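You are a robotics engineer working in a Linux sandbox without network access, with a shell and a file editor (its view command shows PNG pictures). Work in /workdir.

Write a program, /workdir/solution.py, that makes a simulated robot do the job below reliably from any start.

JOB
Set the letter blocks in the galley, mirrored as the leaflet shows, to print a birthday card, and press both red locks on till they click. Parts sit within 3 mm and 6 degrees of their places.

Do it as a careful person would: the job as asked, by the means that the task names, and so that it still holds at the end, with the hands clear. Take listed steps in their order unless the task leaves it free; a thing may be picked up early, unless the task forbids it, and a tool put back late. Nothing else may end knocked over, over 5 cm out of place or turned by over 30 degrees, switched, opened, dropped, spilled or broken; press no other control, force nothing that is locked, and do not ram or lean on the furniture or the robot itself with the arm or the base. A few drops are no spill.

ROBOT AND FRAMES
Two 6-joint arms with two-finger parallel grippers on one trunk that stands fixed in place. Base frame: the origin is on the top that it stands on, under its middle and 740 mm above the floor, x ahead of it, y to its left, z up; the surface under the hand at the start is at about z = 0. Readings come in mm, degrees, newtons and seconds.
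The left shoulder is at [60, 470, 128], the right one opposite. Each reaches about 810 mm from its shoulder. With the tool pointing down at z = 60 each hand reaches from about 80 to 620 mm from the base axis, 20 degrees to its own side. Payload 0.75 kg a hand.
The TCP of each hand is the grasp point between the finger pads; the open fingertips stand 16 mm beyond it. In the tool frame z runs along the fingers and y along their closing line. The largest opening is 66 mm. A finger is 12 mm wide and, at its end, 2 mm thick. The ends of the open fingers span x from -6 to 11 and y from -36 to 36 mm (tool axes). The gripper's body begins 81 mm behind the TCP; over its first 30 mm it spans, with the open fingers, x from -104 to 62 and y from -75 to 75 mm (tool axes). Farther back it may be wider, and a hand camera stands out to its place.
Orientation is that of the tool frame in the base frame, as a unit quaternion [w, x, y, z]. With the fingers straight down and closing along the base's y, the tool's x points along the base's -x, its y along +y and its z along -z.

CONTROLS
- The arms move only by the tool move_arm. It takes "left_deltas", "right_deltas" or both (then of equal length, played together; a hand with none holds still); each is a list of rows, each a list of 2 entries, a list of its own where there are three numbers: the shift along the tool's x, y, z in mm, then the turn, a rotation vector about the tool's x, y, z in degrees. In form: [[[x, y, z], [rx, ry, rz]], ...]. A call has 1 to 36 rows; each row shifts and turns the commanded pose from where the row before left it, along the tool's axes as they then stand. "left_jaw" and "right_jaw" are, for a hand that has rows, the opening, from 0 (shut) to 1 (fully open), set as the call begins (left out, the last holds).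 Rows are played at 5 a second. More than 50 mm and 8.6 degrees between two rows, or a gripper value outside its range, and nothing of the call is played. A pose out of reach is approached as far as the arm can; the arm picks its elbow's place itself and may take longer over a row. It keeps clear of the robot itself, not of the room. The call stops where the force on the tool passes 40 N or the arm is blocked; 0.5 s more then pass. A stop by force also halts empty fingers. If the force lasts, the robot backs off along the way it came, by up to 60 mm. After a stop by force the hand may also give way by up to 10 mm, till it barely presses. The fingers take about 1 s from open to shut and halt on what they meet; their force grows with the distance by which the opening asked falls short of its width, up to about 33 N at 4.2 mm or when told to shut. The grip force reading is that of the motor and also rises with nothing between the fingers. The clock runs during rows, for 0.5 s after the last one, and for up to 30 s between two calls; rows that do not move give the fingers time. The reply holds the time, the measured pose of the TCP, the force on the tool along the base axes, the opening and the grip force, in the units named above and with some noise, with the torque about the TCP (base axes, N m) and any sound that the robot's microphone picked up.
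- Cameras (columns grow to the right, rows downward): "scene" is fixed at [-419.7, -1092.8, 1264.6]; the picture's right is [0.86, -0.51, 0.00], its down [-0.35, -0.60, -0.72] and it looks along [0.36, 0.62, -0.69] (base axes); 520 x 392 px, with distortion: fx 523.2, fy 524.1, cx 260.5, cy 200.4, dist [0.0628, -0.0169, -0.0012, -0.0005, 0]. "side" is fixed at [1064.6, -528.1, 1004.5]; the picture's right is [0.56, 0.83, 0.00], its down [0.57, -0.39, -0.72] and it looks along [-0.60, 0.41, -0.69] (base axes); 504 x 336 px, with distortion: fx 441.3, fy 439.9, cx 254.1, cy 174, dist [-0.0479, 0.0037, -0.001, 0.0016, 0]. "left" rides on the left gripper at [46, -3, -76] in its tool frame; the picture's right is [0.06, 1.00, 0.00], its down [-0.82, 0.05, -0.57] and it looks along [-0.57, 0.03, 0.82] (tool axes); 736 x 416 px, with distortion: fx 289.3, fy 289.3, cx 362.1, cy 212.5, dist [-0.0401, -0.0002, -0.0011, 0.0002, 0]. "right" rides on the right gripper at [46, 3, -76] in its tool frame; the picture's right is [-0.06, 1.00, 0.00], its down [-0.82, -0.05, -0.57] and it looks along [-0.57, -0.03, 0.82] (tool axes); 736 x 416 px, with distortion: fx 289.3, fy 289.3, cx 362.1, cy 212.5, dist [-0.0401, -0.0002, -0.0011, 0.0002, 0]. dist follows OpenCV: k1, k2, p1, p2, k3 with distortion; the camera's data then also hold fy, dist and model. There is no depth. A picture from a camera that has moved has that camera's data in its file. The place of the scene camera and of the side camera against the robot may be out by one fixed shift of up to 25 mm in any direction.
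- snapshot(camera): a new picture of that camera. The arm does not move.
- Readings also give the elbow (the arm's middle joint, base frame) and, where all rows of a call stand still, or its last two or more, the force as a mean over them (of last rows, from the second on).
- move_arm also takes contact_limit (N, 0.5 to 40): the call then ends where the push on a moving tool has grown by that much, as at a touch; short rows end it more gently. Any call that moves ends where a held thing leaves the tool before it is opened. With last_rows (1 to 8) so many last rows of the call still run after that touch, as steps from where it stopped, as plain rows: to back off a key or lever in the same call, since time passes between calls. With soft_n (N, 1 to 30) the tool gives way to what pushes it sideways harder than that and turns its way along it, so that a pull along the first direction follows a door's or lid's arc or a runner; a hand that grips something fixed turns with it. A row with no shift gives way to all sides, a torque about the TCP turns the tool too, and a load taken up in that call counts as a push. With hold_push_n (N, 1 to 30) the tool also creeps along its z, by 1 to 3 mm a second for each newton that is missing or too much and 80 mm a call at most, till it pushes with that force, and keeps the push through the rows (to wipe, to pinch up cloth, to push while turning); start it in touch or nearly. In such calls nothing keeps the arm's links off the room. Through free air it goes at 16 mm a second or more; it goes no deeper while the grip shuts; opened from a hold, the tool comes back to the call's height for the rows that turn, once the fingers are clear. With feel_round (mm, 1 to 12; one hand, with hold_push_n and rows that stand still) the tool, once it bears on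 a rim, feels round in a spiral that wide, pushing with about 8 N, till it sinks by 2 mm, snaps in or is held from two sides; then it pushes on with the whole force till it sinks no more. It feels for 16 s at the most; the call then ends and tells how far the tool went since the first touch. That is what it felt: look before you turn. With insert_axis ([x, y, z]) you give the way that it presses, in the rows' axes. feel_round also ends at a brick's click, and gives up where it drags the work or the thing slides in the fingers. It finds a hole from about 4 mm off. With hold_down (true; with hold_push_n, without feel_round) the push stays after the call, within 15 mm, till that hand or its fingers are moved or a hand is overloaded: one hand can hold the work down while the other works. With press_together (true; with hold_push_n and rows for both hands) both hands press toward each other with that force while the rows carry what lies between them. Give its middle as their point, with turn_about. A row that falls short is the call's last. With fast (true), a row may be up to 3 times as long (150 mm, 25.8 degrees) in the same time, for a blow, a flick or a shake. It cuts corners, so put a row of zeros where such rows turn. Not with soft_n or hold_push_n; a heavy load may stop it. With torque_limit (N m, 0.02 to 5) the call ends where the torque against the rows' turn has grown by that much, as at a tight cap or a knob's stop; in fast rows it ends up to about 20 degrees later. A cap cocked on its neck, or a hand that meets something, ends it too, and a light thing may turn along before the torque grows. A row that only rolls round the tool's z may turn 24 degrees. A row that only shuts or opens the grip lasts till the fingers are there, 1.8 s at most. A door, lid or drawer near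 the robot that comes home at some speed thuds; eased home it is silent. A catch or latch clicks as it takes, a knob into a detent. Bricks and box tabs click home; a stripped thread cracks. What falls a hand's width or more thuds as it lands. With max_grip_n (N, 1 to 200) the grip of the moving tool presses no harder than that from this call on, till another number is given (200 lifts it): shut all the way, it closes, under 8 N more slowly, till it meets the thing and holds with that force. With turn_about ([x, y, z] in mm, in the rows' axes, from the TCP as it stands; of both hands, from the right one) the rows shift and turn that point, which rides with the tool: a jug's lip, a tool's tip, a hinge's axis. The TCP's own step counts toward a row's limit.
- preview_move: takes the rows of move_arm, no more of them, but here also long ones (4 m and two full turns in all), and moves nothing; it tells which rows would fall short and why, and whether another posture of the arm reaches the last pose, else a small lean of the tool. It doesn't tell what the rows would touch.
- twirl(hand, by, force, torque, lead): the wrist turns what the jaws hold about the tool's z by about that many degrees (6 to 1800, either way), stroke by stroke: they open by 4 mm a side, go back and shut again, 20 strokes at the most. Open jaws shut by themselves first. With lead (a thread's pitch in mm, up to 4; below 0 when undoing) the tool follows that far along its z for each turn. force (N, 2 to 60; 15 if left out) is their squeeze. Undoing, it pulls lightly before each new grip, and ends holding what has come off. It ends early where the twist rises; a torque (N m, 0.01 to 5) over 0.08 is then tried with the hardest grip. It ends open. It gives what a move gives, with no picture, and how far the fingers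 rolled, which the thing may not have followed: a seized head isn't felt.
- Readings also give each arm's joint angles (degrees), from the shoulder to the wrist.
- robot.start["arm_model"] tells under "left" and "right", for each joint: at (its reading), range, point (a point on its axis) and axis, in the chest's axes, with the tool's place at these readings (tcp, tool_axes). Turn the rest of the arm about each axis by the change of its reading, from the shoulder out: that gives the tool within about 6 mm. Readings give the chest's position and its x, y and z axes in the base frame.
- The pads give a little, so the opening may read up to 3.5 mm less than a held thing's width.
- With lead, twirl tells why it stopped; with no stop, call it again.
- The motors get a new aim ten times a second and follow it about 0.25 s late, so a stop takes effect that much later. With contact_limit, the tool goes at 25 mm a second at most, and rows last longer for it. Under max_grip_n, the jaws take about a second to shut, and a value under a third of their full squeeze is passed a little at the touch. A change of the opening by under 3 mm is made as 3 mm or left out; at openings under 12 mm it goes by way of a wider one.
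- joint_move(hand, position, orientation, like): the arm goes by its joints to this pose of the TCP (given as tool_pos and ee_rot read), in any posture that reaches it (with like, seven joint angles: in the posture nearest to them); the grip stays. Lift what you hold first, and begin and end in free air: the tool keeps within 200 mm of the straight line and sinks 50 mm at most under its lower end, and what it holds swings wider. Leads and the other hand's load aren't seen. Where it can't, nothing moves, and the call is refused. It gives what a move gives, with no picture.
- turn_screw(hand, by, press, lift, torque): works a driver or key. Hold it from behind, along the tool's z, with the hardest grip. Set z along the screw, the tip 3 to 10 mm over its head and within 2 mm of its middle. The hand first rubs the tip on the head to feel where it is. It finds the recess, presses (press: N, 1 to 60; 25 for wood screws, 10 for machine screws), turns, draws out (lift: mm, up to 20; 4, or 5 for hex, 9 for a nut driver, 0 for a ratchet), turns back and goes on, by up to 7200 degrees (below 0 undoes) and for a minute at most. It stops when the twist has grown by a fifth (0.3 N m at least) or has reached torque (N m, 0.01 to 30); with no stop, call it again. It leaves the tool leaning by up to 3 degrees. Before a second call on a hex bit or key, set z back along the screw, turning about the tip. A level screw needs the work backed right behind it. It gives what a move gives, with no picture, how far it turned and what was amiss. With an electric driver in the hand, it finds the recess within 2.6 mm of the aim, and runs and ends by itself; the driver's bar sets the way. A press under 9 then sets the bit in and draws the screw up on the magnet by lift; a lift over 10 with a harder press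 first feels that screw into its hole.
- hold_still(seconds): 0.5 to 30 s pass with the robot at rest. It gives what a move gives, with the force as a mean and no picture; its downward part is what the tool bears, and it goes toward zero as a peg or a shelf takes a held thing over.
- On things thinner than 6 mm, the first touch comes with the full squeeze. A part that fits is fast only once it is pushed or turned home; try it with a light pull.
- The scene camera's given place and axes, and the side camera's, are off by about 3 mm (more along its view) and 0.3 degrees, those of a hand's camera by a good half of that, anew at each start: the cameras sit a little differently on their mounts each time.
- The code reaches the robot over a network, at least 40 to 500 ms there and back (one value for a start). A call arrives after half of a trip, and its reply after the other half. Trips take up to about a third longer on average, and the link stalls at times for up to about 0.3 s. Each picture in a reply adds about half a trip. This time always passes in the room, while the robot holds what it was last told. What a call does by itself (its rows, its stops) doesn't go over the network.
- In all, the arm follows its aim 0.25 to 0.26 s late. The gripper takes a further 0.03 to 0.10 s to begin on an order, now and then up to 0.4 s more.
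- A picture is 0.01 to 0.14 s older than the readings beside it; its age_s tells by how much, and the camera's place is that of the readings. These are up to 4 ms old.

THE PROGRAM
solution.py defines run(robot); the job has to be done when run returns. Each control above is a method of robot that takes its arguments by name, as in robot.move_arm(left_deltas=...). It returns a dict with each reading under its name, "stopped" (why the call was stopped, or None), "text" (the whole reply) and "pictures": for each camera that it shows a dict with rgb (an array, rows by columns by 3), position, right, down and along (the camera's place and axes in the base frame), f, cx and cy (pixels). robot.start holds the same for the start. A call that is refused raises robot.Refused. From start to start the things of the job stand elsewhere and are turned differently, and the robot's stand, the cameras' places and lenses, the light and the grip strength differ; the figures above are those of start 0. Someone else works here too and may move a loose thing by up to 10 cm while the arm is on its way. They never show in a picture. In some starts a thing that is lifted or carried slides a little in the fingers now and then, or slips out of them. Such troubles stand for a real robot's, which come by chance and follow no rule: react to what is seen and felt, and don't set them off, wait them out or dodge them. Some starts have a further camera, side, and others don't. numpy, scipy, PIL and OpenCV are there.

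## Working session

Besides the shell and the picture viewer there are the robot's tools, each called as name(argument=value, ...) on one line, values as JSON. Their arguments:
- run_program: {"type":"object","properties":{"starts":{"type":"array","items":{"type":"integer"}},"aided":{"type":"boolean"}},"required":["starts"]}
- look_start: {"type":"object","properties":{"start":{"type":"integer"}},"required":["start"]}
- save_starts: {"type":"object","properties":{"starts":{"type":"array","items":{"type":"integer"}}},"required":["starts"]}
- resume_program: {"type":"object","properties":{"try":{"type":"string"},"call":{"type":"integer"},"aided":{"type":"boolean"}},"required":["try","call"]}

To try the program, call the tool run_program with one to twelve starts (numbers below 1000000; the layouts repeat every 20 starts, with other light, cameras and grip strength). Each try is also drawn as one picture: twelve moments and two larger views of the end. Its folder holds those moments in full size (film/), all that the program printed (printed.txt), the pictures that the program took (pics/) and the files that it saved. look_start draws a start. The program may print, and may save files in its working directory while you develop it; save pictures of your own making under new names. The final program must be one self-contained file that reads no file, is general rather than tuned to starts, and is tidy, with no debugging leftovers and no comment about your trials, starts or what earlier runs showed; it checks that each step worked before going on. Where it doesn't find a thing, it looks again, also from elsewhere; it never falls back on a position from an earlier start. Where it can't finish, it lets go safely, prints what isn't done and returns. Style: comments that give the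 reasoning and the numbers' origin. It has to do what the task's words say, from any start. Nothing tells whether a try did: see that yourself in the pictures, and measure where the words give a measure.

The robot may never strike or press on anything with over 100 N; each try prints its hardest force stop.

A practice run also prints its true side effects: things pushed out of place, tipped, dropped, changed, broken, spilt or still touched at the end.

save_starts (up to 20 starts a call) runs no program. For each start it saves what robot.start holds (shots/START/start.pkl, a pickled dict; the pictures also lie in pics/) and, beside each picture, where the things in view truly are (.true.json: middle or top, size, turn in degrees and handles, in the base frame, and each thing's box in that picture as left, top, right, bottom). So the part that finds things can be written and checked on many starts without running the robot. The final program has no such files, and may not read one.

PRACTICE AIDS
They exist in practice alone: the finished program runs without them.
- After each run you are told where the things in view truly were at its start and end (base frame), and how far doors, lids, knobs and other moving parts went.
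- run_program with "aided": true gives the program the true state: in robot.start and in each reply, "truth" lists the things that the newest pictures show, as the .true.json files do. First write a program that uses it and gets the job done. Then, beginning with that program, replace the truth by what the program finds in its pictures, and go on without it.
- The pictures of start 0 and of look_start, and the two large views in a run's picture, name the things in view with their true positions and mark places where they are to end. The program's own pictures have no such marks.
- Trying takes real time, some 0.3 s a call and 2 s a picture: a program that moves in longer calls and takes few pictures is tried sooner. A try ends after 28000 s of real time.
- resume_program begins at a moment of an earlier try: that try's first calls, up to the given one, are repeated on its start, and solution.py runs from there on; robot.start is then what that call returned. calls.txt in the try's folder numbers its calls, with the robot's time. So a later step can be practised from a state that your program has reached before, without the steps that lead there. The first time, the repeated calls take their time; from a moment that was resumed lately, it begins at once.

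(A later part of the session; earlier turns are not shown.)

```bash
cd /workdir && cat src/f_job.py
```

```text
# ---------------------------------------------------------------------------------------------- the job

class Job:
    def __init__(self, robot):
        self.calibration = Calibration()
        self.arms = {hand: Arm(robot, hand, self.calibration) for hand in SHOULDERS}
        self.scene = Scene(self.calibration)
        self.planner = Planner(self.scene)
        self.working = None         # the arm that isn't parked
        self.taken_from = None      # where the held part stood
        self.lost_at = np.eye(4)    # where a part was last missed
        self.dropped = None         # the kind of a part that has slipped out and hasn't been looked for
        self.failed = []            # plans that didn't work out

    # ------------------------------------------------------------------------------------------ getting about

    @staticmethod
    def parking(arm):
        return shift(290, arm.side * 390, 220) @ DOWN

    def use(self, hand):
        """Only one arm is out at a time."""
        if self.working and self.working.hand != hand:
            self.travel(self.working, self.parking(self.working), FULL_OPENING)
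        self.working = self.arms.get(hand)
        return self.working

    def rise(self, arm, step=12):
        """Straight up, until the fingertips are as high as when carrying."""
        lack = CARRY + GRIP_HEIGHT - apply(arm.tool, TIP)[2]
        if lack > 6:
            arm.move(shift(z=lack) @ arm.tool, step=step)
        if not arm.aim_known:
            arm.jump(arm.tool)

    def travel(self, arm, goal, opening=None):
        """To a pose at carrying height or above: straight if that is clear, else by way of roomier places."""
        self.rise(arm)
        start = arm.tool

        def drawn_in(T, share):
            easy = np.array([330, arm.side * 230, max(T[2, 3], 110)])
            return shift(*(share * (easy - T[:3, 3]))) @ T
        for share in (0, 0.3, 0.6, 1):
            path = arm.route([drawn_in(start, share), drawn_in(goal, share), goal] if share else [goal])
            tools = np.array([self.calibration.tool(arm.hand, q) for q in path])
            if (share == 1 or self.planner.keeps_clear(tools)) and arm.can_follow(path):
                if arm.follow(path, opening):
                    return
                break
        raise Setback("the arm can't get there")

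    # ------------------------------------------------------------------------------------------ looking round

    @staticmethod
    def survey_poses(arm, shifted):
        """Views of the arm's half of the table. From this height each one adds a strip 100 mm deep."""
        return [shift(x, arm.side * (y - shifted), 220 - shifted) @ turn(Z, shifted) @ DOWN for x, y in
                ((235, 330), (320, 340), (405, 340), (405, 150), (320, 130), (235, 110), (150, 110), (160, 260))]

    def pictures_from(self, arm, poses):
        pictures = []
        for T in poses:
            self.travel(arm, T, FULL_OPENING)
            pictures.append(arm.snapshot())
        return pictures

    def view_of(self, T, height, spins, best_lean=0):
        """An arm and its pose for looking down on a frame's origin, with the tool spun by one of these angles."""
        views = [(self.planner.strain(hand, view) + 0.5 * (self.arms[hand] is not self.working) + abs(lean - best_lean) / 20,
                  hand, view) for hand in self.arms for spin in spins for lean in (0, 12, -12, 24, -24)
                 for view in [level(T) @ turn(Z, spin) @ turn(Y, lean) @ shift(z=height) @ DOWN]]
        strain, hand, view = min(views, key=lambda v: v[0])
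        if not np.isfinite(strain):
            raise Setback("there is no way to look there")
        return self.use(hand), view

    def galley_views(self, arm):
        """Pictures of the galley with the wrist turned and leant in several ways, which sets its errors apart."""
        pictures = []
        for along, spin, lean in ((70, 0, 12), (-70, 60, -12), (-70, 180, 12), (70, -100, -12)):
            view = self.calibration.galley() @ shift(along, 0, 140) @ turn(Z, spin) @ turn(Y, lean) @ DOWN
            for share in np.arange(0, 0.6, 0.1):
                nearer = shift(*(share * (np.array([230, arm.side * 300, 140]) - view[:3, 3]))) @ view
                if self.planner.strain(arm.hand, nearer) < 1.2:
                    self.travel(arm, nearer)
                    pictures.append(arm.snapshot())
                    self.scene.fit_galley(pictures[-1])
                    break
        return pictures

    def explore(self):
        """Finds the galley, calibrates each arm on it, and then finds the leaflet, the parts and the bare table."""
        for arm in self.arms.values():
            arm.jump(self.parking(arm))
        everything, surveys = [], []
        for hand in self.arms:
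            arm = self.use(hand)
            for shifted in (0, 30, -20):
                pictures = self.pictures_from(arm, self.survey_poses(arm, shifted))
                nominal = inverse(self.calibration.mounts[hand])
                self.calibration.shift_fingers(hand, finger_offset(pictures, nominal))
                for picture in pictures:
                    picture.hide_fingers(inverse(self.calibration.mount(hand)), arm.opening, 3)
                middle = [p for p in pictures if abs(p.read[1, 3]) < 200]
                if everything and sum(bool(self.scene.fit_galley(p)) for p in self.scene.fullest_first(middle)) >= 2:
                    break
                if self.scene.find_galley(middle):
                    break
            else:
                raise Setback("the galley isn't to be seen")
            surveys += pictures
            pictures = pictures + self.galley_views(arm)
            # The first fits were linearised far from the truth; go over them again.
            self.calibration.forget(hand)
            self.calibration.loosen_galley(2, 0.5)
            for picture in self.scene.fullest_first(pictures):
                self.scene.fit_galley(picture)
            everything += pictures
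            log("calibration", hand, self.calibration.x[Calibration.FIRST[hand]:][:16], self.calibration.x[32:])   #D
        scene = self.scene
        leaflet = find_leaflet(everything, [scene.camera(p) for p in everything])
        scene.leaflet = leaflet or Leaflet(520)
        self.take_stock(surveys)
        if not leaflet:         # then allow for one right behind the farthest thing
            outline = apply(self.calibration.galley(), GALLEY_EDGES[:, :3])
            scene.leaflet = Leaflet(max([outline[:, X].max()] + [p.T[X, 3] + 20 for p in scene.parts]) + 15)
        scene.find_free_spots(surveys)
        log("spots", len(scene.free_spots))   #D
        log("parts", *[f"{p.kind}{np.round(p.T[:3, 3])}/{heading(p.T):.0f}/{p.score:.2f}" for p in self.scene.parts])   #D

    def take_stock(self, pictures):
        for picture in pictures:
            x, y, z = self.scene.camera(picture)[:3, 3]
            self.scene.look_for_parts(picture, (x, y, TRAY_FLOOR / 2), (-0.1 * z, 0.9 * z), (-z, z))

    def examine(self, kind, spot):
        """Looks at something unexplained from all round and at a slant, as a lying block has its letter on a side."""
        pictures = []
        for spin in (0, 90, 180, 270):
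            with suppress(Setback):
                arm, view = self.view_of(shift(*spot, 10), 75, (spin, spin - 30, spin + 30), best_lean=-24)
                pictures += self.pictures_from(arm, [view])
        known = len(self.scene.parts)
        for picture in pictures:
            self.scene.look_for_parts(picture, (*spot, TRAY_FLOOR / 2), (-40, 40), (-40, 40))
        log("  examine", kind, spot, len(pictures), len(self.scene.parts) - known)   #D
        if len(pictures) > 1 and len(self.scene.parts) <= known:
            self.scene.make_out(pictures, kind, spot)

    def search(self, kind):
        """Looks for another part of a kind, beginning where one was last missed; tells whether one is found."""
        def count():
            return sum(p.kind == kind for p in self.scene.parts)
        known, near = count(), self.lost_at
        for shifted in (0, 30, -20):
            examined = []
            for arm in sorted(self.arms.values(), key=lambda arm: -arm.side * near[1, 3]):
                for view in sorted(self.survey_poses(arm, shifted), key=lambda view: apart(view, near)):
                    pictures = self.pictures_from(self.use(arm.hand), [view])
                    self.take_stock(pictures)
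                    for spot in self.scene.odd_spots(pictures[0], kind):
                        if count() <= known and all(np.linalg.norm(spot - old) > 30 for old in examined):
                            examined.append(spot)
                            self.examine(kind, spot)
                    if count() > known:
                        return True
        return False

    def find_galley_again(self):
        for shifted in (0, 30):
            for hand in self.arms:
                arm = self.use(hand)
                pictures = self.pictures_from(arm, self.survey_poses(arm, shifted)[3:7])
                if self.scene.find_galley(pictures):
                    return
        raise Setback("the galley isn't to be seen")

    def look_at_hand(self, arm, just_taken=False):
        """A picture that updates the pose of the part in the hand, if there is one."""
        picture = arm.snapshot()
        if self.scene.held and not (self.holding(arm) and self.scene.see_held(picture, just_taken)):
            raise Setback("the part has slipped")
        return picture

    def look_at_galley(self, arm):
        """A picture that also updates the galley's pose, which each touch may shift a little."""
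        picture = self.look_at_hand(arm)
        for distance, angle in ((0.6, 0.25), (8, 3)):
            self.calibration.loosen_galley(distance, angle)
            if self.scene.fit_galley(picture):
                return picture
        self.scene.galley_lost = True
        raise Setback("the galley isn't where it was")

    # ------------------------------------------------------------------------------------------ picking up

    def choose(self, place):
        """The easiest plan for a place, or None. Where a letter comes twice, the other place gets its due.

        Loose parts in the galley come out first; only the last of them may go straight to the place."""
        scene = self.scene
        in_the_way = scene.in_the_way()
        parts = in_the_way[:1] or [p for p in scene.parts if p.kind == place.kind]
        later = [p for p in scene.places if p.kind == place.kind and p.found is None and p is not place]
        if in_the_way and [p.kind for p in in_the_way] != [place.kind]:
            place = None

        def plans(part, target):
            return self.planner.plans(part, target, [p for p in scene.parts if p is not part] + scene.set_parts(),
                                      scene.set_parts())

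        def due(part):
            if not later or len(parts) < 2:
                return 0
            return min([p.cost for other in parts if other is not part for p in plans(other, later[0])[:1]] + [5])

        def distrust(plan):
            alike = [old for old in self.failed if old.hand == plan.hand and apart(old.part.T, plan.part.T) < 15]
            turns = [untwist(inverse(old.facing @ old.grasp) @ plan.facing @ plan.grasp)[3:] for old in alike]
            return sum(0.2 + max(0, 1 - np.linalg.norm(angle) / 24) for angle in turns)
        options = [(plan.cost + extra + distrust(plan), plan)
                   for part in parts for extra in [due(part)] for plan in plans(part, place)]
        return min(options, key=lambda option: option[0])[1] if options else None

    def look_at_part(self, arm, part):
        """A close look at a part; returns it as it is now."""
        picture = arm.snapshot()
        self.scene.parts.remove(part)
        if upright(part.T):
            seen = self.scene.look_for_parts(picture, part.T[:3, 3], (-50, 50), (-50, 50))
        else:
            seen = self.scene.see_lying(picture, part)
        same = [p for p in seen if p in self.scene.parts and p.kind == part.kind and apart(p.T, part.T) < 20]
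        if not same:
            self.lost_at = part.T
            raise Setback("the part isn't where it was")
        log("  part", part.kind, untwist(inverse(part.T) @ same[0].T), f"z {same[0].T[2, 3]:.1f} score {same[0].score:.2f}")   #D
        return same[0]

    def pick(self, plan):
        arm, part, grasp = self.use(plan.hand), plan.part, plan.grasp
        foot, extent = footing(part.kind, part.T)
        meant = settled(part.kind, part.T) @ plan.facing @ foot
        hover = shift(z=extent[Z] + 8 - apply(grasp, TIP)[Z])
        self.travel(arm, at_height(meant, CARRY) @ grasp, plan.opening)
        if not arm.can_follow(arm.route([shift(z=-3) @ meant @ grasp])):
            raise Setback("the arm can't get down there")
        # Look from carrying height, then again with the fingertips 8 mm over the part.
        for again in (True, False):
            part = self.look_at_part(arm, part)
            foot, _ = footing(part.kind, part.T)
            if part.kind == LOCK and abs(foot[Z, Z]) > 0.5:       # on end it is the same all round
                part.T = part.T @ turn(Z, foot[Z, Z] * heading(inverse(part.T @ foot) @ meant))
            now = min((settled(part.kind, part.T) @ f @ foot for f in look_alikes(part)),
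                      key=lambda T: abs(heading(inverse(meant) @ T)))
            if abs(heading(inverse(meant) @ now)) > 12:
                raise Setback("the part has been turned")
            meant = now
            if again:
                arm.move(hover @ meant @ grasp, step=12)
        width = extent[X if abs(grasp[X, Y]) > 0.5 else Y]
        arm.settle(inverse(grasp), hover @ meant, (plan.opening - width) / 2 - 2, 5)
        arm.move(meant @ grasp, step=7, free=False)
        miss = arm.settle(inverse(grasp), meant, 1.8, 1.8)
        if np.abs(miss[:3]).max() > 3.5:
            raise Setback("the fingers don't get down round the part")
        arm.grip(0)
        log("  gripped", arm.opening, width)   #D
        if not width - 4.5 < arm.opening < width + 2:        # the pads give by up to 3.5 mm
            arm.grip(plan.opening)
            raise Setback("the fingers didn't close on the part")
        self.scene.parts.remove(part)
        self.taken_from = level(meant)
        # The pads centre the part and square it up; what is left is how it sits between them.
        held = inverse(arm.tool) @ meant
        pitch = untwist(held @ grasp)[3 + Y]
        held = shift(held[X, 3], 0, held[Z, 3]) @ turn(Y, pitch) @ shift(*-inverse(grasp)[:3, 3]) @ inverse(grasp)
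        self.scene.held = Part(part.kind, held @ inverse(foot))
        self.rise(arm)
        if upright(part.T):
            self.look_at_hand(arm, just_taken=True)
        log("  in hand", untwist(grasp @ self.scene.held.T @ foot))   #D
        return arm

    # ------------------------------------------------------------------------------------------ putting down

    @staticmethod
    def holding(arm):
        """Told to shut, the fingers stay apart only on a part; the thinnest is 12.5 mm."""
        return arm.opening > 6

    def let_go(self, arm):
        """Opens by 6 mm a side, which fits between the two lines, and goes straight up."""
        arm.relax()
        arm.grip(arm.opening + 13)      # the pads were squeezed by a millimetre
        self.scene.held = None
        self.rise(arm, step=8)

    def held_footing(self, arm):
        return footing(self.scene.held.kind, arm.tool @ self.scene.held.T)[0]

    def put_down(self, arm, spot, tipped=False):
        """Puts the held part on a free spot, as it is or tipped onto its next face."""
        held, foot = self.scene.held, self.held_footing(arm)
        if tipped:
            foot = tipped_foot(held.kind, foot)
        self.travel(arm, at_height(spot, CARRY) @ inverse(held.T @ foot))
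        if not self.holding(arm):
            raise Setback("the part has slipped")
        if not tipped and upright(arm.tool @ held.T):
            self.scene.see_held(arm.snapshot())
        arm.move(shift(z=12) @ spot @ inverse(held.T @ foot), step=12)
        arm.lower(held.T @ foot, shift(z=-8) @ spot)
        self.leave_loose(arm)

    def leave_loose(self, arm):
        held, foot = self.scene.held, self.held_footing(arm)
        self.scene.parts.append(Part(held.kind, at_height(level(arm.tool @ held.T @ foot), 0) @ inverse(foot)))
        self.let_go(arm)

    def in_galley(self, arm):
        """The held part's pose in the galley's frame."""
        return inverse(self.scene.galley) @ arm.tool @ self.scene.held.T

    def bring_over(self, arm, T):
        """Brings the held part to T in the galley's frame, with a look from carrying height and one from there."""
        scene = self.scene
        self.travel(arm, self.calibration.galley() @ at_height(T, CARRY) @ inverse(scene.held.T))
        self.look_at_galley(arm)
        arm.move(scene.galley @ T @ inverse(scene.held.T), step=10)
        self.look_at_galley(arm)

    def leave(self, arm, place):
        """Lets go of the part at its place and checks how it sits."""
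        place.found = self.in_galley(arm)
        self.let_go(arm)
        picture = self.look_at_galley(arm)
        if not (self.scene.see_set(picture, place) and place.suits(place.found, for_now=True)):
            self.scene.unset(self.inspect([place], for_now=True))
        elif place.before:
            self.scene.see_set(picture, place.before)

    def set_block(self, arm, place):
        """Puts the block into its channel 3.5 mm short of its neighbour, then pushes it up to its place.

        The arm strays by more than the 1.5 mm of play. So the block goes in on a slant: its low end dips into
        the channel with room to spare, and is moved up to the wall, where the high end drops off its rail."""
        scene, held = self.scene, self.scene.held
        lean = slant(arm.hand, place, scene.galley)
        low_side, dip = -np.sign(lean[Z, Y]), abs(lean[Z, Y]) * BLOCK_LENGTH / 2
        seat = shift(z=dip) @ place.T
        short = -3.5 + (min(0, place.before.found[X, 3] - place.before.T[X, 3]) if place.before else 0)
        self.bring_over(arm, at_height(shift(short - 1, -3 * low_side) @ seat, RAIL_TOP + dip + 6) @ lean)

        def frame():
            return held.T @ inverse(lean)

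        def miss():
            return untwist(inverse(seat) @ self.in_galley(arm) @ inverse(lean))

        def steer(x, y, z, step):
            arm.steer(frame(), scene.galley @ shift(x, y * low_side, z) @ seat, free=False, step=step)

        def inside():
            return miss()[Z] < 3 and abs(miss()[Y]) < 1.5
        # Over the seat, the block is at 8 mm with its low end on a rail, at 4 mm with its high end, else in.
        for attempt, aside in enumerate((3, 3, 4, 4, 5, 3)):
            if attempt % 2 == 0 or miss()[Z] > 7:
                over = scene.galley @ shift(short, -aside * low_side) @ seat
                if arm.settle(frame(), at_height(over, RAIL_TOP + dip + 4), 1.5, 2.5)[Z] > 6:
                    raise Setback("something is in the block's way")
                arm.lower(frame(), shift(z=3) @ over)
                log("  dipped", aside, low_side, miss())   #D
            for beyond in (0.5, 2, 3.5, 5, 6.5, 8.5):       # bearing down lightly, or it drags the galley along
                if not 3 < miss()[Z] < 7 or miss()[Y] * low_side > 0.8:
                    break
                steer(short, beyond, miss()[Z] - 3, step=3)
                log("  swept", beyond, miss())   #D
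            if 3 < miss()[Z] < 7:
                arm.lower(frame(), scene.galley @ shift(short, low_side, 1) @ seat)
            arm.relax()
            self.look_at_galley(arm)
            log("  peck", miss())   #D
            if not inside():
                continue
            before = scene.galley
            for beyond in (1, 2, 3.5, 5, 7, 9, 11):         # just off the floor, where it slides easily
                if miss()[X] > -0.3 or (inverse(before) @ scene.galley)[X, 3] > 1.2:    # there, or pushing the galley
                    break
                steer(beyond, 0, 2, step=2)
                self.look_at_galley(arm)
                log("  slide", beyond, miss(), (inverse(before) @ scene.galley)[:2, 3])   #D
            if miss()[Z] > 2.5:
                arm.lower(frame(), scene.galley @ shift(miss()[X], 0.5 * low_side, 1) @ seat)
                log("  sunk", miss())   #D
            if inside():
                return self.leave(arm, place)
        raise Setback("the block doesn't go into its channel")

    def set_lock(self, arm, place):
        """Feels the lock onto its pin, whose chamfer forgives about a millimetre."""
        scene, held = self.scene, self.scene.held
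        self.bring_over(arm, at_height(shift(-2) @ place.T, PIN_TOP + 6))       # clear of the last block
        clicks = arm.clicks

        def miss():
            return untwist(inverse(place.T) @ self.in_galley(arm))

        def on_pin():
            return miss()[Z] < (PIN_TOP - FLOOR) / 2
        offsets = [radius * turn(Z, angle)[:2, X] for radius, angles in
                   ((0, (0, 0)), (1.3, (180, 0, 90, 270)), (2.2, range(180, 540, 45))) for angle in angles]
        for offset in offsets:
            seat = shift(*offset, -2) @ place.T
            arm.settle(held.T, scene.galley @ at_height(seat, PIN_TOP + 4), 0.6, 2.5, tries=6)
            arm.lower(held.T, scene.galley @ seat)
            self.look_at_galley(arm)
            log("  peck", offset, miss())   #D
            if not on_pin():        # it has strayed on the way down: rub it over the pin's top, up to where it was aimed
                way = unit(offset - miss()[:2])
                for lead in (1, 2, 3.5):
                    if on_pin() or way @ (miss()[:2] - offset) > 0.3:
                        break
                    arm.steer(held.T, scene.galley @ shift(*(lead * way), miss()[Z] - 1) @ seat, free=False, step=2)
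                    log("  swept", lead, miss())   #D
                arm.lower(held.T, scene.galley @ seat)
                self.look_at_galley(arm)
                log("  peck", offset, miss())   #D
            if on_pin():
                break
        else:
            raise Setback("the lock doesn't go onto its pin")
        try:
            self.leave(arm, place)
        finally:
            place.clicked = arm.clicks > clicks

    def press_lock(self, place):
        """Presses a lock from above with shut fingertips: a grip would slide at 25 N, and could pull it off again."""
        top = shift(z=LOCK_TOP) @ place.T
        arm, view = self.view_of(self.scene.galley @ top, 60, (0, 180))
        self.travel(arm, view, 45)
        self.look_at_galley(arm)
        tip = inverse(pose(Rotation.from_matrix(self.scene.galley[:3, :3].T @ view[:3, :3]), (0, 0, 0)) @ shift(*-TIP))
        arm.move(self.scene.galley @ shift(z=8) @ top @ inverse(tip), 0, step=12)
        arm.grip(0)
        arm.settle(tip, self.scene.galley @ shift(z=6) @ top, 1.5, 3)
        clicks = arm.clicks
        arm.lower(tip, self.scene.galley @ shift(z=-4) @ top)
        if arm.clicks == clicks:
            arm.press()
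        self.rise(arm)
        place.clicked = arm.clicks > clicks
        log("  clicked", place.clicked)   #D
        if not place.clicked:
            self.scene.unset(self.inspect([place]))

    # ------------------------------------------------------------------------------------------ the whole

    def inspect(self, places, for_now=False):
        """Looks at these set parts from above, in up to three ways; returns those that aren't seen to sit well."""
        scene, unsure = self.scene, list(places)
        for height, spins in ((120, (90, 270)), (90, (0, 180)), (150, (45, 135, 225, 315))):
            for _, y, _, _ in LINES:
                line = [p for p in unsure if p.T[Y, 3] == y]
                if line:
                    arm, view = self.view_of(scene.galley @ shift(np.mean([p.T[X, 3] for p in line]), y), height, spins)
                    self.travel(arm, view, FULL_OPENING)
                    picture = self.look_at_galley(arm)
                    unsure = [p for p in unsure
                              if not (p in line and scene.see_set(picture, p) and p.suits(p.found, for_now))]
        return unsure

    def advance(self, place):
        """One step towards filling a place."""
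        if self.dropped:            # it may have fallen into the galley
            kind, self.dropped = self.dropped, None
            self.search(kind)
        if place.found is not None:
            return self.press_lock(place)
        plan = self.choose(place)
        if plan is None:
            if not self.search(place.kind):
                raise Impasse(f"no part for {place.name} is to be seen within reach")
            return
        log("==", place.name, plan.hand, f"cost {plan.cost:.2f} lean {180 - tilt(plan.grasp):.0f} open {plan.opening:.0f}", plan.part.kind, plan.part.T[:3, 3], "" if plan.stopover is None else plan.stopover[:2, 3], "tipped" * plan.tipped)   #D
        self.failed.append(plan)
        arm = self.pick(plan)
        if plan.stopover is not None:
            self.put_down(arm, plan.stopover, plan.tipped)
        else:
            (self.set_lock if place.kind == LOCK else self.set_block)(arm, place)
        self.failed.pop()

    def free_hand(self):
        """After a setback: puts what is held on a free spot, else where it came from, else right here."""
        arm, scene = self.working, self.scene
        if scene.held and self.holding(arm):
            spots = self.planner.open_spots(scene.parts) + [self.taken_from]
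            strain = self.planner.visit(arm.hand, spots, [inverse(scene.held.T @ self.held_footing(arm))])[:, 0]
            strain[-1] = 10
            with suppress(Setback):
                self.put_down(arm, spots[strain.argmin()])
        if scene.held and self.holding(arm):
            frame = scene.held.T @ self.held_footing(arm)
            arm.lower(frame, at_height(level(arm.tool @ frame), -8))
            self.leave_loose(arm)
        if scene.held:
            self.lost_at, self.dropped, scene.held = arm.tool, scene.held.kind, None
        if arm:
            self.rise(arm)

    def do(self):
        """Works through the places in order; returns those that don't look right at the end."""
        self.explore()
        scene = self.scene
        steps = dict.fromkeys(scene.places + [None], 0)
        blocks_checked = False
        while True:
            place = next((p for p in scene.places if not p.done), None)
            steps[place] += 1
            if steps[place] > 20:
                raise Impasse("it has been tried often enough")
            try:
                if scene.galley_lost:
                    self.find_galley_again()
                elif place is None:
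                    return self.inspect(scene.places)
                elif place.kind == LOCK and not blocks_checked:     # before the locks shut them in
                    scene.unset(self.inspect([p for p in scene.places if p.kind != LOCK]))
                    blocks_checked = True
                else:
                    blocks_checked = place.kind == LOCK
                    self.advance(place)
            except Setback as setback:
                log("SETBACK", setback)   #D
                self.free_hand()

    def finish(self):
        """Leaves the hands empty and clear of the work."""
        self.free_hand()
        self.use(None)


def run(robot):
    job, doubtful = Job(robot), []
    try:
        doubtful = job.do()
    except (Impasse, Setback, robot.Refused) as trouble:
        print("Stopped:", trouble)
    finally:
        with suppress(Setback, robot.Refused):
            job.finish()
    missing = [place.name for place in job.scene.places if not place.done or place in doubtful]
    print("Not done: " + "; ".join(missing) if missing else "Both words are set and both locks have clicked.")
```

```bash
cd /workdir && cat src/e_scene.py src/c_robot.py
```

```text
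# ---------------------------------------------------------------------------------------------- what is where

class Scene:
    """What the pictures have shown of the galley, the loose parts, the set parts and the part in the hand."""

    def __init__(self, calibration):
        self.calibration = calibration
        self.places = list_places()
        self.parts = []
        self.galley = np.eye(4)     # as last seen, by the arm that saw it: better nearby than the filter's estimate
        self.galley_lost = False
        self.held = None            # a Part whose pose is in the tool's frame
        self.leaflet = Leaflet(400)         # until it is seen, taken to stand right behind the galley
        self.free_spots = np.zeros((0, 2))

    def camera(self, picture):
        return self.calibration.camera(picture.hand, picture.q)

    def set_parts(self):
        return [Part(p.kind, self.galley @ p.found) for p in self.places if p.found is not None]

    def line(self, place):
        return [p for p in self.places if p.T[Y, 3] == place.T[Y, 3]]

    def unset(self, places):
        """Counts the parts at these places as loose again, and those after them: they have to make room."""
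        for place in self.places:
            if place.found is not None and (place in places or place.before and place.before.found is None):
                log("NOT SET", place.name)   #D
                self.parts.append(Part(place.kind, self.galley @ place.found))
                place.found = None

    def in_the_way(self):
        """The loose parts in or on the galley, from its open end on."""
        local = {part: (inverse(self.galley) @ middle(part.kind, part.T))[:2, 3] for part in self.parts}
        return sorted((part for part, xy in local.items() if off_galley(xy) == 0), key=lambda part: local[part][X])

    def clear_of_hand(self, picture):
        mask = picture.free.copy()
        if self.held:
            T = inverse(self.calibration.mount(picture.hand)) @ self.held.T
            picture.hide(mask, apply(T, corners(self.held.kind)), 4)
        return mask

    def landmarks(self, picture, T, mask):
        """The edges to fit the galley by, given its pose in the camera's frame: those that no part hides.

        From as low as a part is set, few of them are left. Then the letters of a finished line stand in."""
        bare = mask.copy()
        for place in self.places:
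            if place.found is not None:
                picture.hide(bare, apply(T @ place.found, corners(place.kind)), 4)
        pixels = picture.project(apply(T, GALLEY_EDGES[:, :3]))
        edges = [GALLEY_EDGES[picture.sample(bare, pixels) == picture.sample(mask, pixels)]]
        for place in self.places:
            if self.held and place.kind != LOCK and all(p.done for p in self.line(place) if p.kind != LOCK):
                block = at_height(level(place.found), FLOOR)
                rows = block_edges(place.kind, inverse(T @ block)[:3, 3], body=False)[::4]
                edges.append(np.c_[apply(block, rows[:, :3]), rows[:, 3:6] @ block[:3, :3].T,
                                   rows[:, 6:9] @ block[:3, :3].T, rows[:, 9]])
        return np.vstack(edges)

    def fit_galley(self, picture):
        """Fits the galley where it is expected and, if the picture bears that out, learns from it."""
        expected, H, cov = self.calibration.expect(picture.hand, picture.q)
        starts, doubt = [expected], math.sqrt(max(cov[0, 0], cov[1, 1]))
        if doubt > 4:
            angles = np.arange(-12, 13, 2) if cov[5, 5] > 4 else np.arange(-4, 5, 2)
            starts.append(expected @ search_galley([picture], [inverse(expected)], (0, 0), min(3 * doubt, 45), angles, 2)[0][1])
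        reaches = [10, 7, 5, 3, 2] if doubt > 4 else [8, 5, 3, 2] if doubt > 1 else [4, 3, 2]
        mask = self.clear_of_hand(picture)
        fit = max((fit_edges(picture, lambda _: edges, expected, cov, reaches, start, mask)
                   for start in starts for edges in [self.landmarks(picture, start, mask)]), key=lambda fit: fit.good.sum())
        # The long edges fit anywhere along the rails: the cross edges in view have to agree by themselves.
        ends = fit.seen & (abs(fit.edges[:, Y + 3]) > 0.5)
        ok = (fit.seen.sum() >= 35 and fit.quality > (0.8 if doubt > 10 else 0.7)
              and (ends.sum() < 10 or fit.good[ends].mean() > 0.45))
        log("    galley", picture.hand, f"doubt {doubt:.1f} q {fit.quality:.2f} n {fit.seen.sum()} ends {fit.good[ends].sum()}/{ends.sum()}", ok, untwist(inverse(expected) @ fit.T))   #D
        if not ok:
            return None
        self.calibration.update(expected, H, cov, fit)
        self.galley = self.camera(picture) @ fit.T
        return fit

    def find_galley(self, pictures):
        """Searches the middle of the table for the galley; tells whether it is found."""
        guesses = []
        for _, T in search_galley(pictures, [self.camera(p) for p in pictures], (290, 0), 190, range(0, 360, 5), 3):
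            if len(guesses) < 3 and all(abs(heading(inverse(T) @ other)) > 25 for other in guesses):
                guesses.append(T)
        before, best = (self.calibration.x, self.calibration.P), (0, None)
        for guess in guesses:
            self.calibration.x, self.calibration.P = (a.copy() for a in before)
            self.calibration.place_galley(guess)
            fits = [f for f in map(self.fit_galley, self.fullest_first(pictures)) if f]
            on_ends = sum(f.good[abs(f.edges[:, Y + 3]) > 0.5].sum() for f in fits)
            score = sum(f.good.sum() for f in fits) if on_ends >= 40 else 0
            log("  galley guess", guess[:2, 3], heading(guess), score, on_ends)   #D
            if score > best[0]:
                best = score, (self.calibration.x, self.calibration.P)
            if len(fits) == len(pictures) and score:
                break
        self.calibration.x, self.calibration.P = best[1] or before
        self.galley = self.calibration.galley()
        self.galley_lost = best[0] == 0
        return not self.galley_lost

    def fullest_first(self, pictures):
        """Those pictures that should show the galley, by how much of it."""
        def in_view(picture):
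            points = apply(inverse(self.camera(picture)) @ self.calibration.galley(), GALLEY_EDGES[:, :3])
            return np.sum(picture.sample(picture.free, picture.project(points)) * (points[:, 2] > 20))
        return sorted((p for p in pictures if in_view(p) > 100), key=in_view, reverse=True)

    def look_for_parts(self, picture, centre, x_span, y_span):
        """Brings the list of loose parts up to date within a window round centre."""
        camera, mask = self.camera(picture), self.clear_of_hand(picture)
        window = inverse(camera) @ shift(*centre)
        height = camera[2, 3]
        seen = []
        for kind, fit, score in search_parts(picture, window, x_span, y_span, spread(3, 3, 4, 0.6, 0.6, 6), mask):
            T = camera @ fit.T
            on_leaflet = self.leaflet.clearance([camera[:3, 3], T[:3, 3]]) < 0      # it has pictures of the parts
            if not on_leaflet and all(apart(T, other.T) > 15 for other in self.set_parts()):
                seen.append(Part(kind, T, score - height / 1000))           # a near look counts for more
        for part in seen:
            rivals = [p for p in self.parts if apart(p.T, part.T) < 16]
            if all(p.score < part.score or (p.kind == part.kind and height < 200) for p in rivals):
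                self.parts = [p for p in self.parts if p not in rivals] + [part]
        return seen

    def clear_of_parts(self, picture):
        mask = picture.free.copy()
        for part in self.parts + self.set_parts():
            picture.hide(mask, apply(inverse(self.camera(picture)) @ part.T, corners(part.kind)), 5)
        return mask

    def odd_spots(self, picture, kind):
        """Patches with the colour and the size of a kind of part, seen whole, that no known part accounts for."""
        camera, step = self.camera(picture), 2
        span = np.arange(-camera[Z, 3], camera[Z, 3], step)
        xs, ys = camera[X, 3] + span, camera[Y, 3] + span
        cover = colour_cover(picture, kind, inverse(camera), xs, ys, self.clear_of_parts(picture))
        _, labels, stats, middles = cv2.connectedComponentsWithStats(np.uint8(cover > 0.25))
        in_view = cv2.erode(picture.plan(picture.free, inverse(camera), xs, ys, 12), np.ones((7, 7)), borderValue=0)
        likely = stats[:, cv2.CC_STAT_AREA] * step ** 2 < 2500      # a block's top and two sides cover 2300 square mm
        likely[labels[in_view == 0]] = False
        return [spot for spot in middles[likely] * step + (xs[0], ys[0])
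                if spot[X] > 60 and self.leaflet.clearance([camera[:3, 3], (*spot, 0)]) > 0]

    def make_out(self, pictures, kind, spot):
        """Adds the part near a spot to the list, however it lies, if these pictures from all round bear one out."""
        views = [(picture, inverse(self.camera(picture)), self.clear_of_parts(picture)) for picture in pictures]
        xs, ys = (np.arange(-50, 50, 2.0) + c for c in spot)
        cover = sum(colour_cover(picture, kind, base, xs, ys, mask) for picture, base, mask in views)
        row, column = np.unravel_index(cover[10:-10, 10:-10].argmax(), (30, 30))
        floor = RAIL_TOP - 4 if off_galley(apply(inverse(self.galley), (*spot, 0))) == 0 else TRAY_FLOOR / 2
        best = 0, None
        for T in ways_to_lie(kind):
            T, good, seen, marked = lowest_at(kind, shift(xs[10 + column], ys[10 + row]) @ T, floor), 0, 0, 0
            for error, (picture, base, mask) in zip([6] + [3] * 9, views + views[:1]):
                fit = fit_lying(picture, kind, base @ T, error, mask)
                T, good, seen = inverse(base) @ fit.T, good + fit.good.sum(), seen + max(fit.seen.sum(), 40)
                marked += marking(picture, kind, fit.T)
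                if good < 0.3 * seen:
                    break
            score = good / seen + 0.2 * marked
            if good > 0.65 * seen and score > best[0]:
                best = score, T
                log("    lying", kind, good, seen, f"{marked:.2f}", T[:3, 3], T[2, :3], f"{heading(T):.0f}")   #D
        if best[0]:
            self.parts.append(Part(kind, best[1], 2.0))

    def see_lying(self, picture, part):
        """Measures a part that isn't upright anew and lists it if it is there; returns what is seen."""
        camera = self.camera(picture)
        fit = fit_lying(picture, part.kind, inverse(camera) @ settled(part.kind, part.T), 3, self.clear_of_parts(picture))
        log("    see lying", f"q {fit.quality:.2f}", untwist(inverse(part.T) @ camera @ fit.T))   #D
        if fit.quality < 0.55:
            return []
        self.parts.append(Part(part.kind, camera @ fit.T, 2.0))
        return self.parts[-1:]

    def see_held(self, picture, just_taken=False):
        """Checks how the part lies in the hand; tells whether it is made out.

        It may slide and turn between the pads, but they keep it centred and square. The gripper's shadow wipes
        out up to half of its edges, so it counts as unmoved unless another pose is borne out clearly better."""
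        kind, mount = self.held.kind, self.calibration.mount(picture.hand)
        prior, everywhere = inverse(mount) @ self.held.T, np.ones_like(picture.free)
        among_others = (self.camera(picture) @ prior)[2, 3] < FLOOR + BLOCK_TOP      # which then hide its foot
        model = part_edges(kind, body=not among_others)
        pads = inverse(self.held.T) @ shift(*PAD)
        to_part = np.stack([untwist(pads @ nudge @ inverse(pads)) / 0.01 for nudge in NUDGES], 1)

        def fitted(T, slide, sideways, turning, reaches):
            cov = to_part @ spread(slide, sideways, slide, sideways / 3, turning, sideways / 3) @ to_part.T
            return fit_edges(picture, model, T, cov, reaches, mask=everywhere)
        sideways = 1.5 if just_taken else 0.2
        still = fitted(prior, 0.15, 0.15, 0.2, [2, 2])
        moved = fitted(prior, 2.5, sideways, 1 if kind == LOCK else 3, [8, 5, 3, 2])
        if max(still.quality, moved.quality) < 0.55:
            guesses = [inverse(mount) @ shift(x, 0, z) @ shift(*PAD) @ turn(Y, angle) @ shift(*-PAD) @ self.held.T
                       for x in (-4, 0, 4) for z in (0, 6) for angle in (-30, -15, 0, 15, 30)]
            other = max((fitted(T, 2.5, sideways, 5, [8, 5, 3, 2]) for T in guesses), key=lambda fit: fit.quality)
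            moved = other if other.quality > moved.quality + 0.15 else moved
        fit = moved if just_taken or moved.quality > still.quality + 0.15 else still
        log("    held", f"q {still.quality:.2f} {moved.quality:.2f}", untwist(inverse(prior) @ moved.T), "MOVED" if fit is moved and not just_taken else "")   #D
        if fit is moved and fit.quality > 0.45:
            self.held.T = mount @ fit.T
        return fit.quality > 0.3

    def see_set(self, picture, place):
        """Measures the part at a place anew; tells whether it is seen about where it was."""
        galley = inverse(self.camera(picture)) @ self.galley
        prior = galley @ at_height(level(place.found), FLOOR)
        cov = spread(2, 2, 2.5, 0.5, 0.5, 1) if place.kind == LOCK else spread(2, 1.5, 1.5, 1.5, 1.5, 3)
        fit = fit_edges(picture, part_edges(place.kind, body=False), prior, cov, reaches_for(picture, prior, 3),
                        mask=self.clear_of_hand(picture))
        log("    set", place.name, f"q {fit.quality:.2f} seen {fit.seen.mean():.2f}", untwist(inverse(galley @ place.T) @ fit.T))   #D
        if fit.quality < 0.65 or fit.seen.mean() < 0.6:
            return False
        place.found = inverse(galley) @ fit.T
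        return True

    def find_free_spots(self, pictures):
        """Lists spots in the middle with room for a part: where the table has the colour that it has round the galley."""
        step = 4
        xs, ys = np.arange(40, 480, step), np.arange(-260, 260, step)
        colours = []
        for picture in pictures:
            T = inverse(self.camera(picture))
            rgb = picture.plan(cv2.GaussianBlur(picture.rgb.astype(np.float32), (0, 0), 1.5), T, xs, ys, 0)
            hue = (rgb[..., 2] - rgb[..., 0]) / (rgb[..., 2] + rgb[..., 0] + 20)
            colours.append(np.where(picture.plan(picture.free, T, xs, ys, 0) > 0, hue, np.nan))
        hue = np.ma.median(np.ma.masked_invalid(colours), 0).filled(np.nan)
        x, y = np.meshgrid(xs, ys)
        local = apply(inverse(self.calibration.galley()), np.stack([x, y, 0 * x], -1))
        outside = off_galley(local)
        table = np.nanmedian(hue[(outside > 8) & (outside < 20)])
        bare = np.uint8((abs(hue - table) < max(0.06, 0.55 * abs(table))) & (outside > 0))
        room = cv2.distanceTransform(cv2.medianBlur(bare, 3), cv2.DIST_L2, 5) * step
        # A block's half diagonal is 22 mm; the rest is for the fingers and the error of this map.
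        off_leaflet = self.leaflet.clearance(np.stack([x, y, 0 * x], -1)[..., None, :])
        rows, columns = np.nonzero((room > 34) & (off_leaflet > 40) & (x >= 110) & (abs(y) < 200))
        spots = np.c_[xs[columns], ys[rows]]
        self.free_spots = spots[peaks(np.minimum(room[rows, columns], 45) - abs(spots[:, 1]) / 100, spots, 0, 22)]


# ---------------------------------------------------------------------------------------------- the robot's errors

class Setback(Exception):
    """A step didn't work out; it can be tried again."""


class Impasse(Exception):
    """The job can't be finished."""


class Calibration:
    """A Kalman filter over each arm's errors and the galley's place.

    An arm has six joint offsets, four sags under its own weight and six errors of the camera's mount."""
    ARM_SIGMAS = [1.5, 1.5, 1.5, 3, 3, 3] + [0.5] * 4 + [0.4] * 3 + [0.25] * 3
    UNMODELLED = spread(0.3, 0.3, 0.3, 0.1, 0.1, 0.1)       # of the tool's pose, from one posture to the next
    FIRST = dict(left=0, right=16)

    def __init__(self):
        self.x = np.zeros(35)
        self.P = spread(*self.ARM_SIGMAS * 2, 0, 0, 0)
        self.mounts = {}

    def errors(self, hand, q, x=None):
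        e = (self.x if x is None else x)[self.FIRST[hand]:]
        upper, fore, wrist = levers(q)
        return e[:6] + (0, -e[6] * upper - e[7] * fore, e[8] * fore, 0, e[9] * wrist, 0)

    def tool(self, hand, q, x=None):
        """Where the tool truly is at these motor angles."""
        return forward(hand, q + self.errors(hand, q, x))

    def motors(self, hand, T):
        q = joints(hand, T)
        return q - self.errors(hand, q - self.errors(hand, q))

    def mount(self, hand, x=None):
        """The camera in the tool's frame."""
        first = self.FIRST[hand]
        return twist((self.x if x is None else x)[first + 10:first + 16]) @ self.mounts[hand]

    def camera(self, hand, q, x=None):
        return self.tool(hand, q, x) @ self.mount(hand, x)

    def galley(self, x=None):
        x = self.x if x is None else x
        return shift(x[32], x[33]) @ turn(Z, x[34])

    def shift_fingers(self, hand, offset):
        first = self.FIRST[hand]
        self.x[first + 10:first + 13] = -offset

    def place_galley(self, T):
        self.x[32:] = T[0, 3], T[1, 3], heading(T)
        self.P[32:] = self.P[:, 32:] = 0
        self.loosen_galley(30, 10)

    def loosen_galley(self, distance, angle):
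        self.P[32:, 32:] += spread(distance, distance, angle)

    def forget(self, hand):
        """Keeps the estimates but not the confidence in them, for a second pass over the same pictures."""
        own = slice(self.FIRST[hand], self.FIRST[hand] + 16)
        self.P[own] = self.P[:, own] = 0
        self.P[own, own] = spread(*self.ARM_SIGMAS)

    def expect(self, hand, q):
        """The galley in the camera's frame, its derivatives by the state, and its covariance."""
        def seen(x):
            return inverse(self.camera(hand, q, x)) @ self.galley(x)
        T, H, first = seen(self.x), np.zeros((6, 35)), self.FIRST[hand]
        for i in [*range(first, first + 16), 32, 33, 34]:
            H[:, i] = untwist(inverse(T) @ seen(self.x + 0.01 * (np.arange(35) == i))) / 0.01
        by_tool = H[:, first + 10:first + 16]
        return T, H, H @ self.P @ H.T + by_tool @ self.UNMODELLED @ by_tool.T

    def update(self, expected, H, cov, fit):
        """Takes in a fit that had this expectation as its prior."""
        gain = self.P @ H.T @ np.linalg.inv(cov)
        self.x = self.x + gain @ untwist(inverse(expected) @ fit.T)
        self.P = self.P - gain @ (cov - fit.cov) @ gain.T


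# ---------------------------------------------------------------------------------------------- moving an arm

class Arm:
    """Moves one arm to true poses.

    A joint stays short of its aim by its sag and, against its way, by its friction: both are added to the aim."""
    FRICTION = np.array([0.27, 0.55, 0.48, 0.15, 0.11, 0.32])       # aim less reading, half the gap between the two ways
    STILL = [[0.0, 0.0, 0.0], [0.0, 0.0, 0.0]]

    def __init__(self, robot, hand, calibration):
        self.robot, self.hand, self.calibration = robot, hand, calibration
        self.side = 1 if hand == "left" else -1
        self.bias = np.zeros(6)
        self.clicks = 0
        self.note(robot.start)
        self.aim, self.aim_known = forward(hand, self.q), False
        # The place that comes with a picture is off by a fixed shift in the base frame, unlike the tool's readings.
        read = Picture(robot.start["pictures"][hand]).read
        self.correction = shift(*(apply(self.aim, CAMERAS[hand]) - read[:3, 3]))
        calibration.mounts[hand] = inverse(self.aim) @ self.correction @ read

    def note(self, reply):
        w, *xyz = reply[self.hand + "_ee_rot"]
        self.q = joints(self.hand, pose(Rotation.from_quat([*xyz, w]), reply[self.hand + "_tool_pos"]))
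        self.opening = reply[self.hand + "_gripper_width"]
        self.push = reply[self.hand + "_wrist_force"][Z]   #D
        self.listen(reply)

    def listen(self, reply):
        """Counts the clicks; a pop is a lock coming off again."""
        for heard in re.findall(r"heard:.*", reply["text"]):
            self.clicks += len(re.findall("snap|click", heard)) - heard.count("pop")

    @property
    def tool(self):
        return self.calibration.tool(self.hand, self.q)

    def snapshot(self):
        reply = self.robot.snapshot(camera=self.hand)
        self.listen(reply)
        picture = Picture(reply["pictures"][self.hand])
        self.q = picture.q = joints(self.hand, self.correction @ picture.read @ inverse(self.calibration.mounts[self.hand]))
        picture.hand = self.hand
        picture.hide_fingers(inverse(self.calibration.mount(self.hand)), self.opening, 3)
        return picture

    def sag(self, q):
        upper, fore, wrist = levers(q)
        return self.bias + (0, 0.55 * (upper + fore) + 0.4 * wrist, -0.68 * fore - 0.4 * wrist, 0, -0.3 * wrist, 0)

    def aims(self, path):
        """The poses to command so that the motors follow this path of joint angles."""
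        steps = np.diff(path, axis=0)
        ways = np.sign(steps) * (np.abs(steps) > 0.03)
        return [forward(self.hand, q + self.sag(q) + way * self.FRICTION) for q, way in zip(path, [ways[0], *ways])]

    def rows(self, poses):
        rows = []
        for a, b in zip([self.aim] + poses, poses):
            step = untwist(inverse(a) @ b)
            n = math.ceil(max(np.linalg.norm(step[:3]) / 48, np.linalg.norm(step[3:]) / 8.4, 1e-9))     # a row's limits
            parts = [a @ twist(step * k / n) for k in range(n + 1)]
            rows += [untwist(inverse(c) @ d).reshape(2, 3).tolist() for c, d in zip(parts, parts[1:])]
        return rows

    def play(self, poses, opening=None, rest=0, **options):
        """Commands these poses in turn; tells whether the robot went through with it."""
        rows = self.rows(poses) + [self.STILL] * rest
        if opening is not None:
            options[self.hand + "_jaw"] = min(1.0, opening / FULL_OPENING)
        self.aim = poses[-1] if poses else self.aim
        for first in range(0, len(rows), 36):
            reply = self.robot.move_arm(**{self.hand + "_deltas": rows[first:first + 36]}, **options)
            self.note(reply)
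            if reply["stopped"] or "out of reach" in reply["text"]:
                log("STOPPED", reply["stopped"], [l for l in reply["text"].split("\n") if "reach" in l])   #D
                self.aim, self.aim_known = forward(self.hand, self.q), False
                return False
        return True

    def jump(self, T):
        """Commands a pose outright, in free air; after that the aim is known again."""
        q = self.calibration.motors(self.hand, T)
        self.aim, self.aim_known = forward(self.hand, q + self.sag(q)), True
        x, y, z, w = Rotation.from_matrix(self.aim[:3, :3]).as_quat().tolist()
        like = [q[0], 78.8 - q[1], 0.0, q[2] + 11.2, *q[3:]]       # the robot counts two joints from other zeros
        self.note(self.robot.joint_move(hand=self.hand, position=self.aim[:3, 3].tolist(), orientation=[w, x, y, z],
                                        like=[float(a) for a in like]))

    def route(self, poses, step=35):
        path = [self.q]
        for T in poses:
            path += joint_path(self.hand, path[-1], self.calibration.motors(self.hand, T), step)[1:]
        return path

    def can_follow(self, path):
        poses = self.aims(path)
        poses = poses[::-1][::math.ceil(len(poses) / 36)][::-1]
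        rows = [untwist(inverse(a) @ b).reshape(2, 3).tolist() for a, b in zip([self.aim] + poses, poses)]
        return "fall short" not in self.robot.preview_move(**{self.hand + "_deltas": rows})["text"]

    def follow(self, path, opening=None, free=True):
        """Drives the motors along the path. In free air, what they then miss tells how the sag is misjudged."""
        done = self.play(self.aims(path), opening)
        if done and free:
            moved = np.abs(path[-1] - path[-2]) > 0.15
            # Kept small, so that it can't wind up against something in the way.
            self.bias = np.clip(self.bias + 0.25 * moved * np.clip(path[-1] - self.q, -0.6, 0.6), -0.6, 0.6)
        return done

    def move(self, T, opening=None, step=35, free=True):
        return self.follow(self.route([T], step), opening, free)

    def steer(self, held, goal, free=True, step=5):
        """A short move of a frame that rides with the tool.

        The big joints stick and then jump by millimetres. So the wrist does what it can, and the shoulder the
        height, as long as that leaves the frame within 1.5 degrees of straight."""
        def miss(q):
            return untwist(inverse(goal) @ self.calibration.tool(self.hand, q) @ held)
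        q, level_enough = self.q.copy(), abs(miss(self.q)[2]) < 1.2
        active = [3, 4, 5] if level_enough else [1, 3, 4, 5]
        used = [0, 1, 5] if level_enough else [0, 1, 2, 5]
        for _ in range(2):
            J = np.stack([(miss(q + 0.01 * np.eye(6)[j]) - miss(q)) / 0.01 for j in active], 1)
            q[active] -= np.linalg.lstsq(J[used], miss(q)[used], rcond=1e-4)[0]
        if np.hypot(*miss(q)[3:5]) > 1.5 or np.abs(q - self.q).max() > 6:
            return self.move(goal @ inverse(held), step=step, free=free)
        n = math.ceil(max(np.linalg.norm(miss(self.q)[:3]) / step, 1))
        return self.follow(list(np.linspace(self.q, q, n + 1)), free=free)

    def settle(self, held, goal, across, upright, tries=4):
        """Steers until the frame is within these distances of the goal; returns what it misses by."""
        for k in range(tries + 1):
            miss = untwist(inverse(goal) @ self.tool @ held)
            log("    settle", k, miss)   #D
            if k == tries or (np.all(np.abs(miss[:2]) < across) and abs(miss[2]) < upright
                              and np.abs(miss[3:]).max() < 1.6):
                return miss
            if not self.steer(held, goal):
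                raise Setback("the arm can't get there")

    def lower(self, held, goal):
        """Lowers a frame to the goal, or until it bears on something; returns how far above the goal it stays.

        The force readings are mostly friction. But the arm gives about 0.6 N a millimetre, so a step that is aimed
        from where the arm is can't press harder than 5 N."""
        def height():
            return (inverse(goal) @ self.tool @ held)[2, 3]
        step = 5
        for _ in range(20):
            before = height()
            if before < 1 or step > 8:
                break
            self.steer(held, goal @ shift(z=before - step), free=False, step=3)
            step = 5 if before - height() > 1 else step + 3         # a joint may only have stuck: try once more
        return height()

    def press(self):
        """Presses down, about 2.5 N harder at each round, until it clicks.

        An arm that is aimed straight down also pushes outwards, which jams a lock on its pin. So the aim stirs
        in a circle on the shoulder's side. It gives up where the tool sinks away, or at the robot's own stop of 40 N."""
        clicks, start, aim = self.clicks, self.tool[Z, 3], self.aim
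        inwards = turn(Z, self.q[0] + 180)
        for depth, angle in itertools.product(range(4, 60, 4), range(0, 360, 60)):
            radius = min(1.5 + depth / 6, 4)
            offset = apply(inwards, (radius, 0, -depth) - radius * turn(Z, angle)[:3, X])
            if not self.play([shift(*offset) @ aim]) or self.clicks > clicks or start - self.tool[Z, 3] > 8:
                break
            log("    press", self.push, self.tool[2, 3] - start)   #D
        self.relax()

    def relax(self):
        """Stops pressing: aims at where the arm is."""
        for _ in range(2):      # it springs back a little as it is unloaded
            easy = forward(self.hand, self.q + self.sag(self.q))
            far = np.linalg.norm((easy - self.aim)[:3, 3]) > 12
            self.play([easy])
            if not far:
                break

    def grip(self, opening):
        self.play([], opening, rest=1)
        for _ in range(3):      # the fingers may begin late
            if abs(self.opening - opening) < 2:
                break
            before = self.opening
            self.play([], rest=1)
            if abs(self.opening - before) < 0.3:
                break
```

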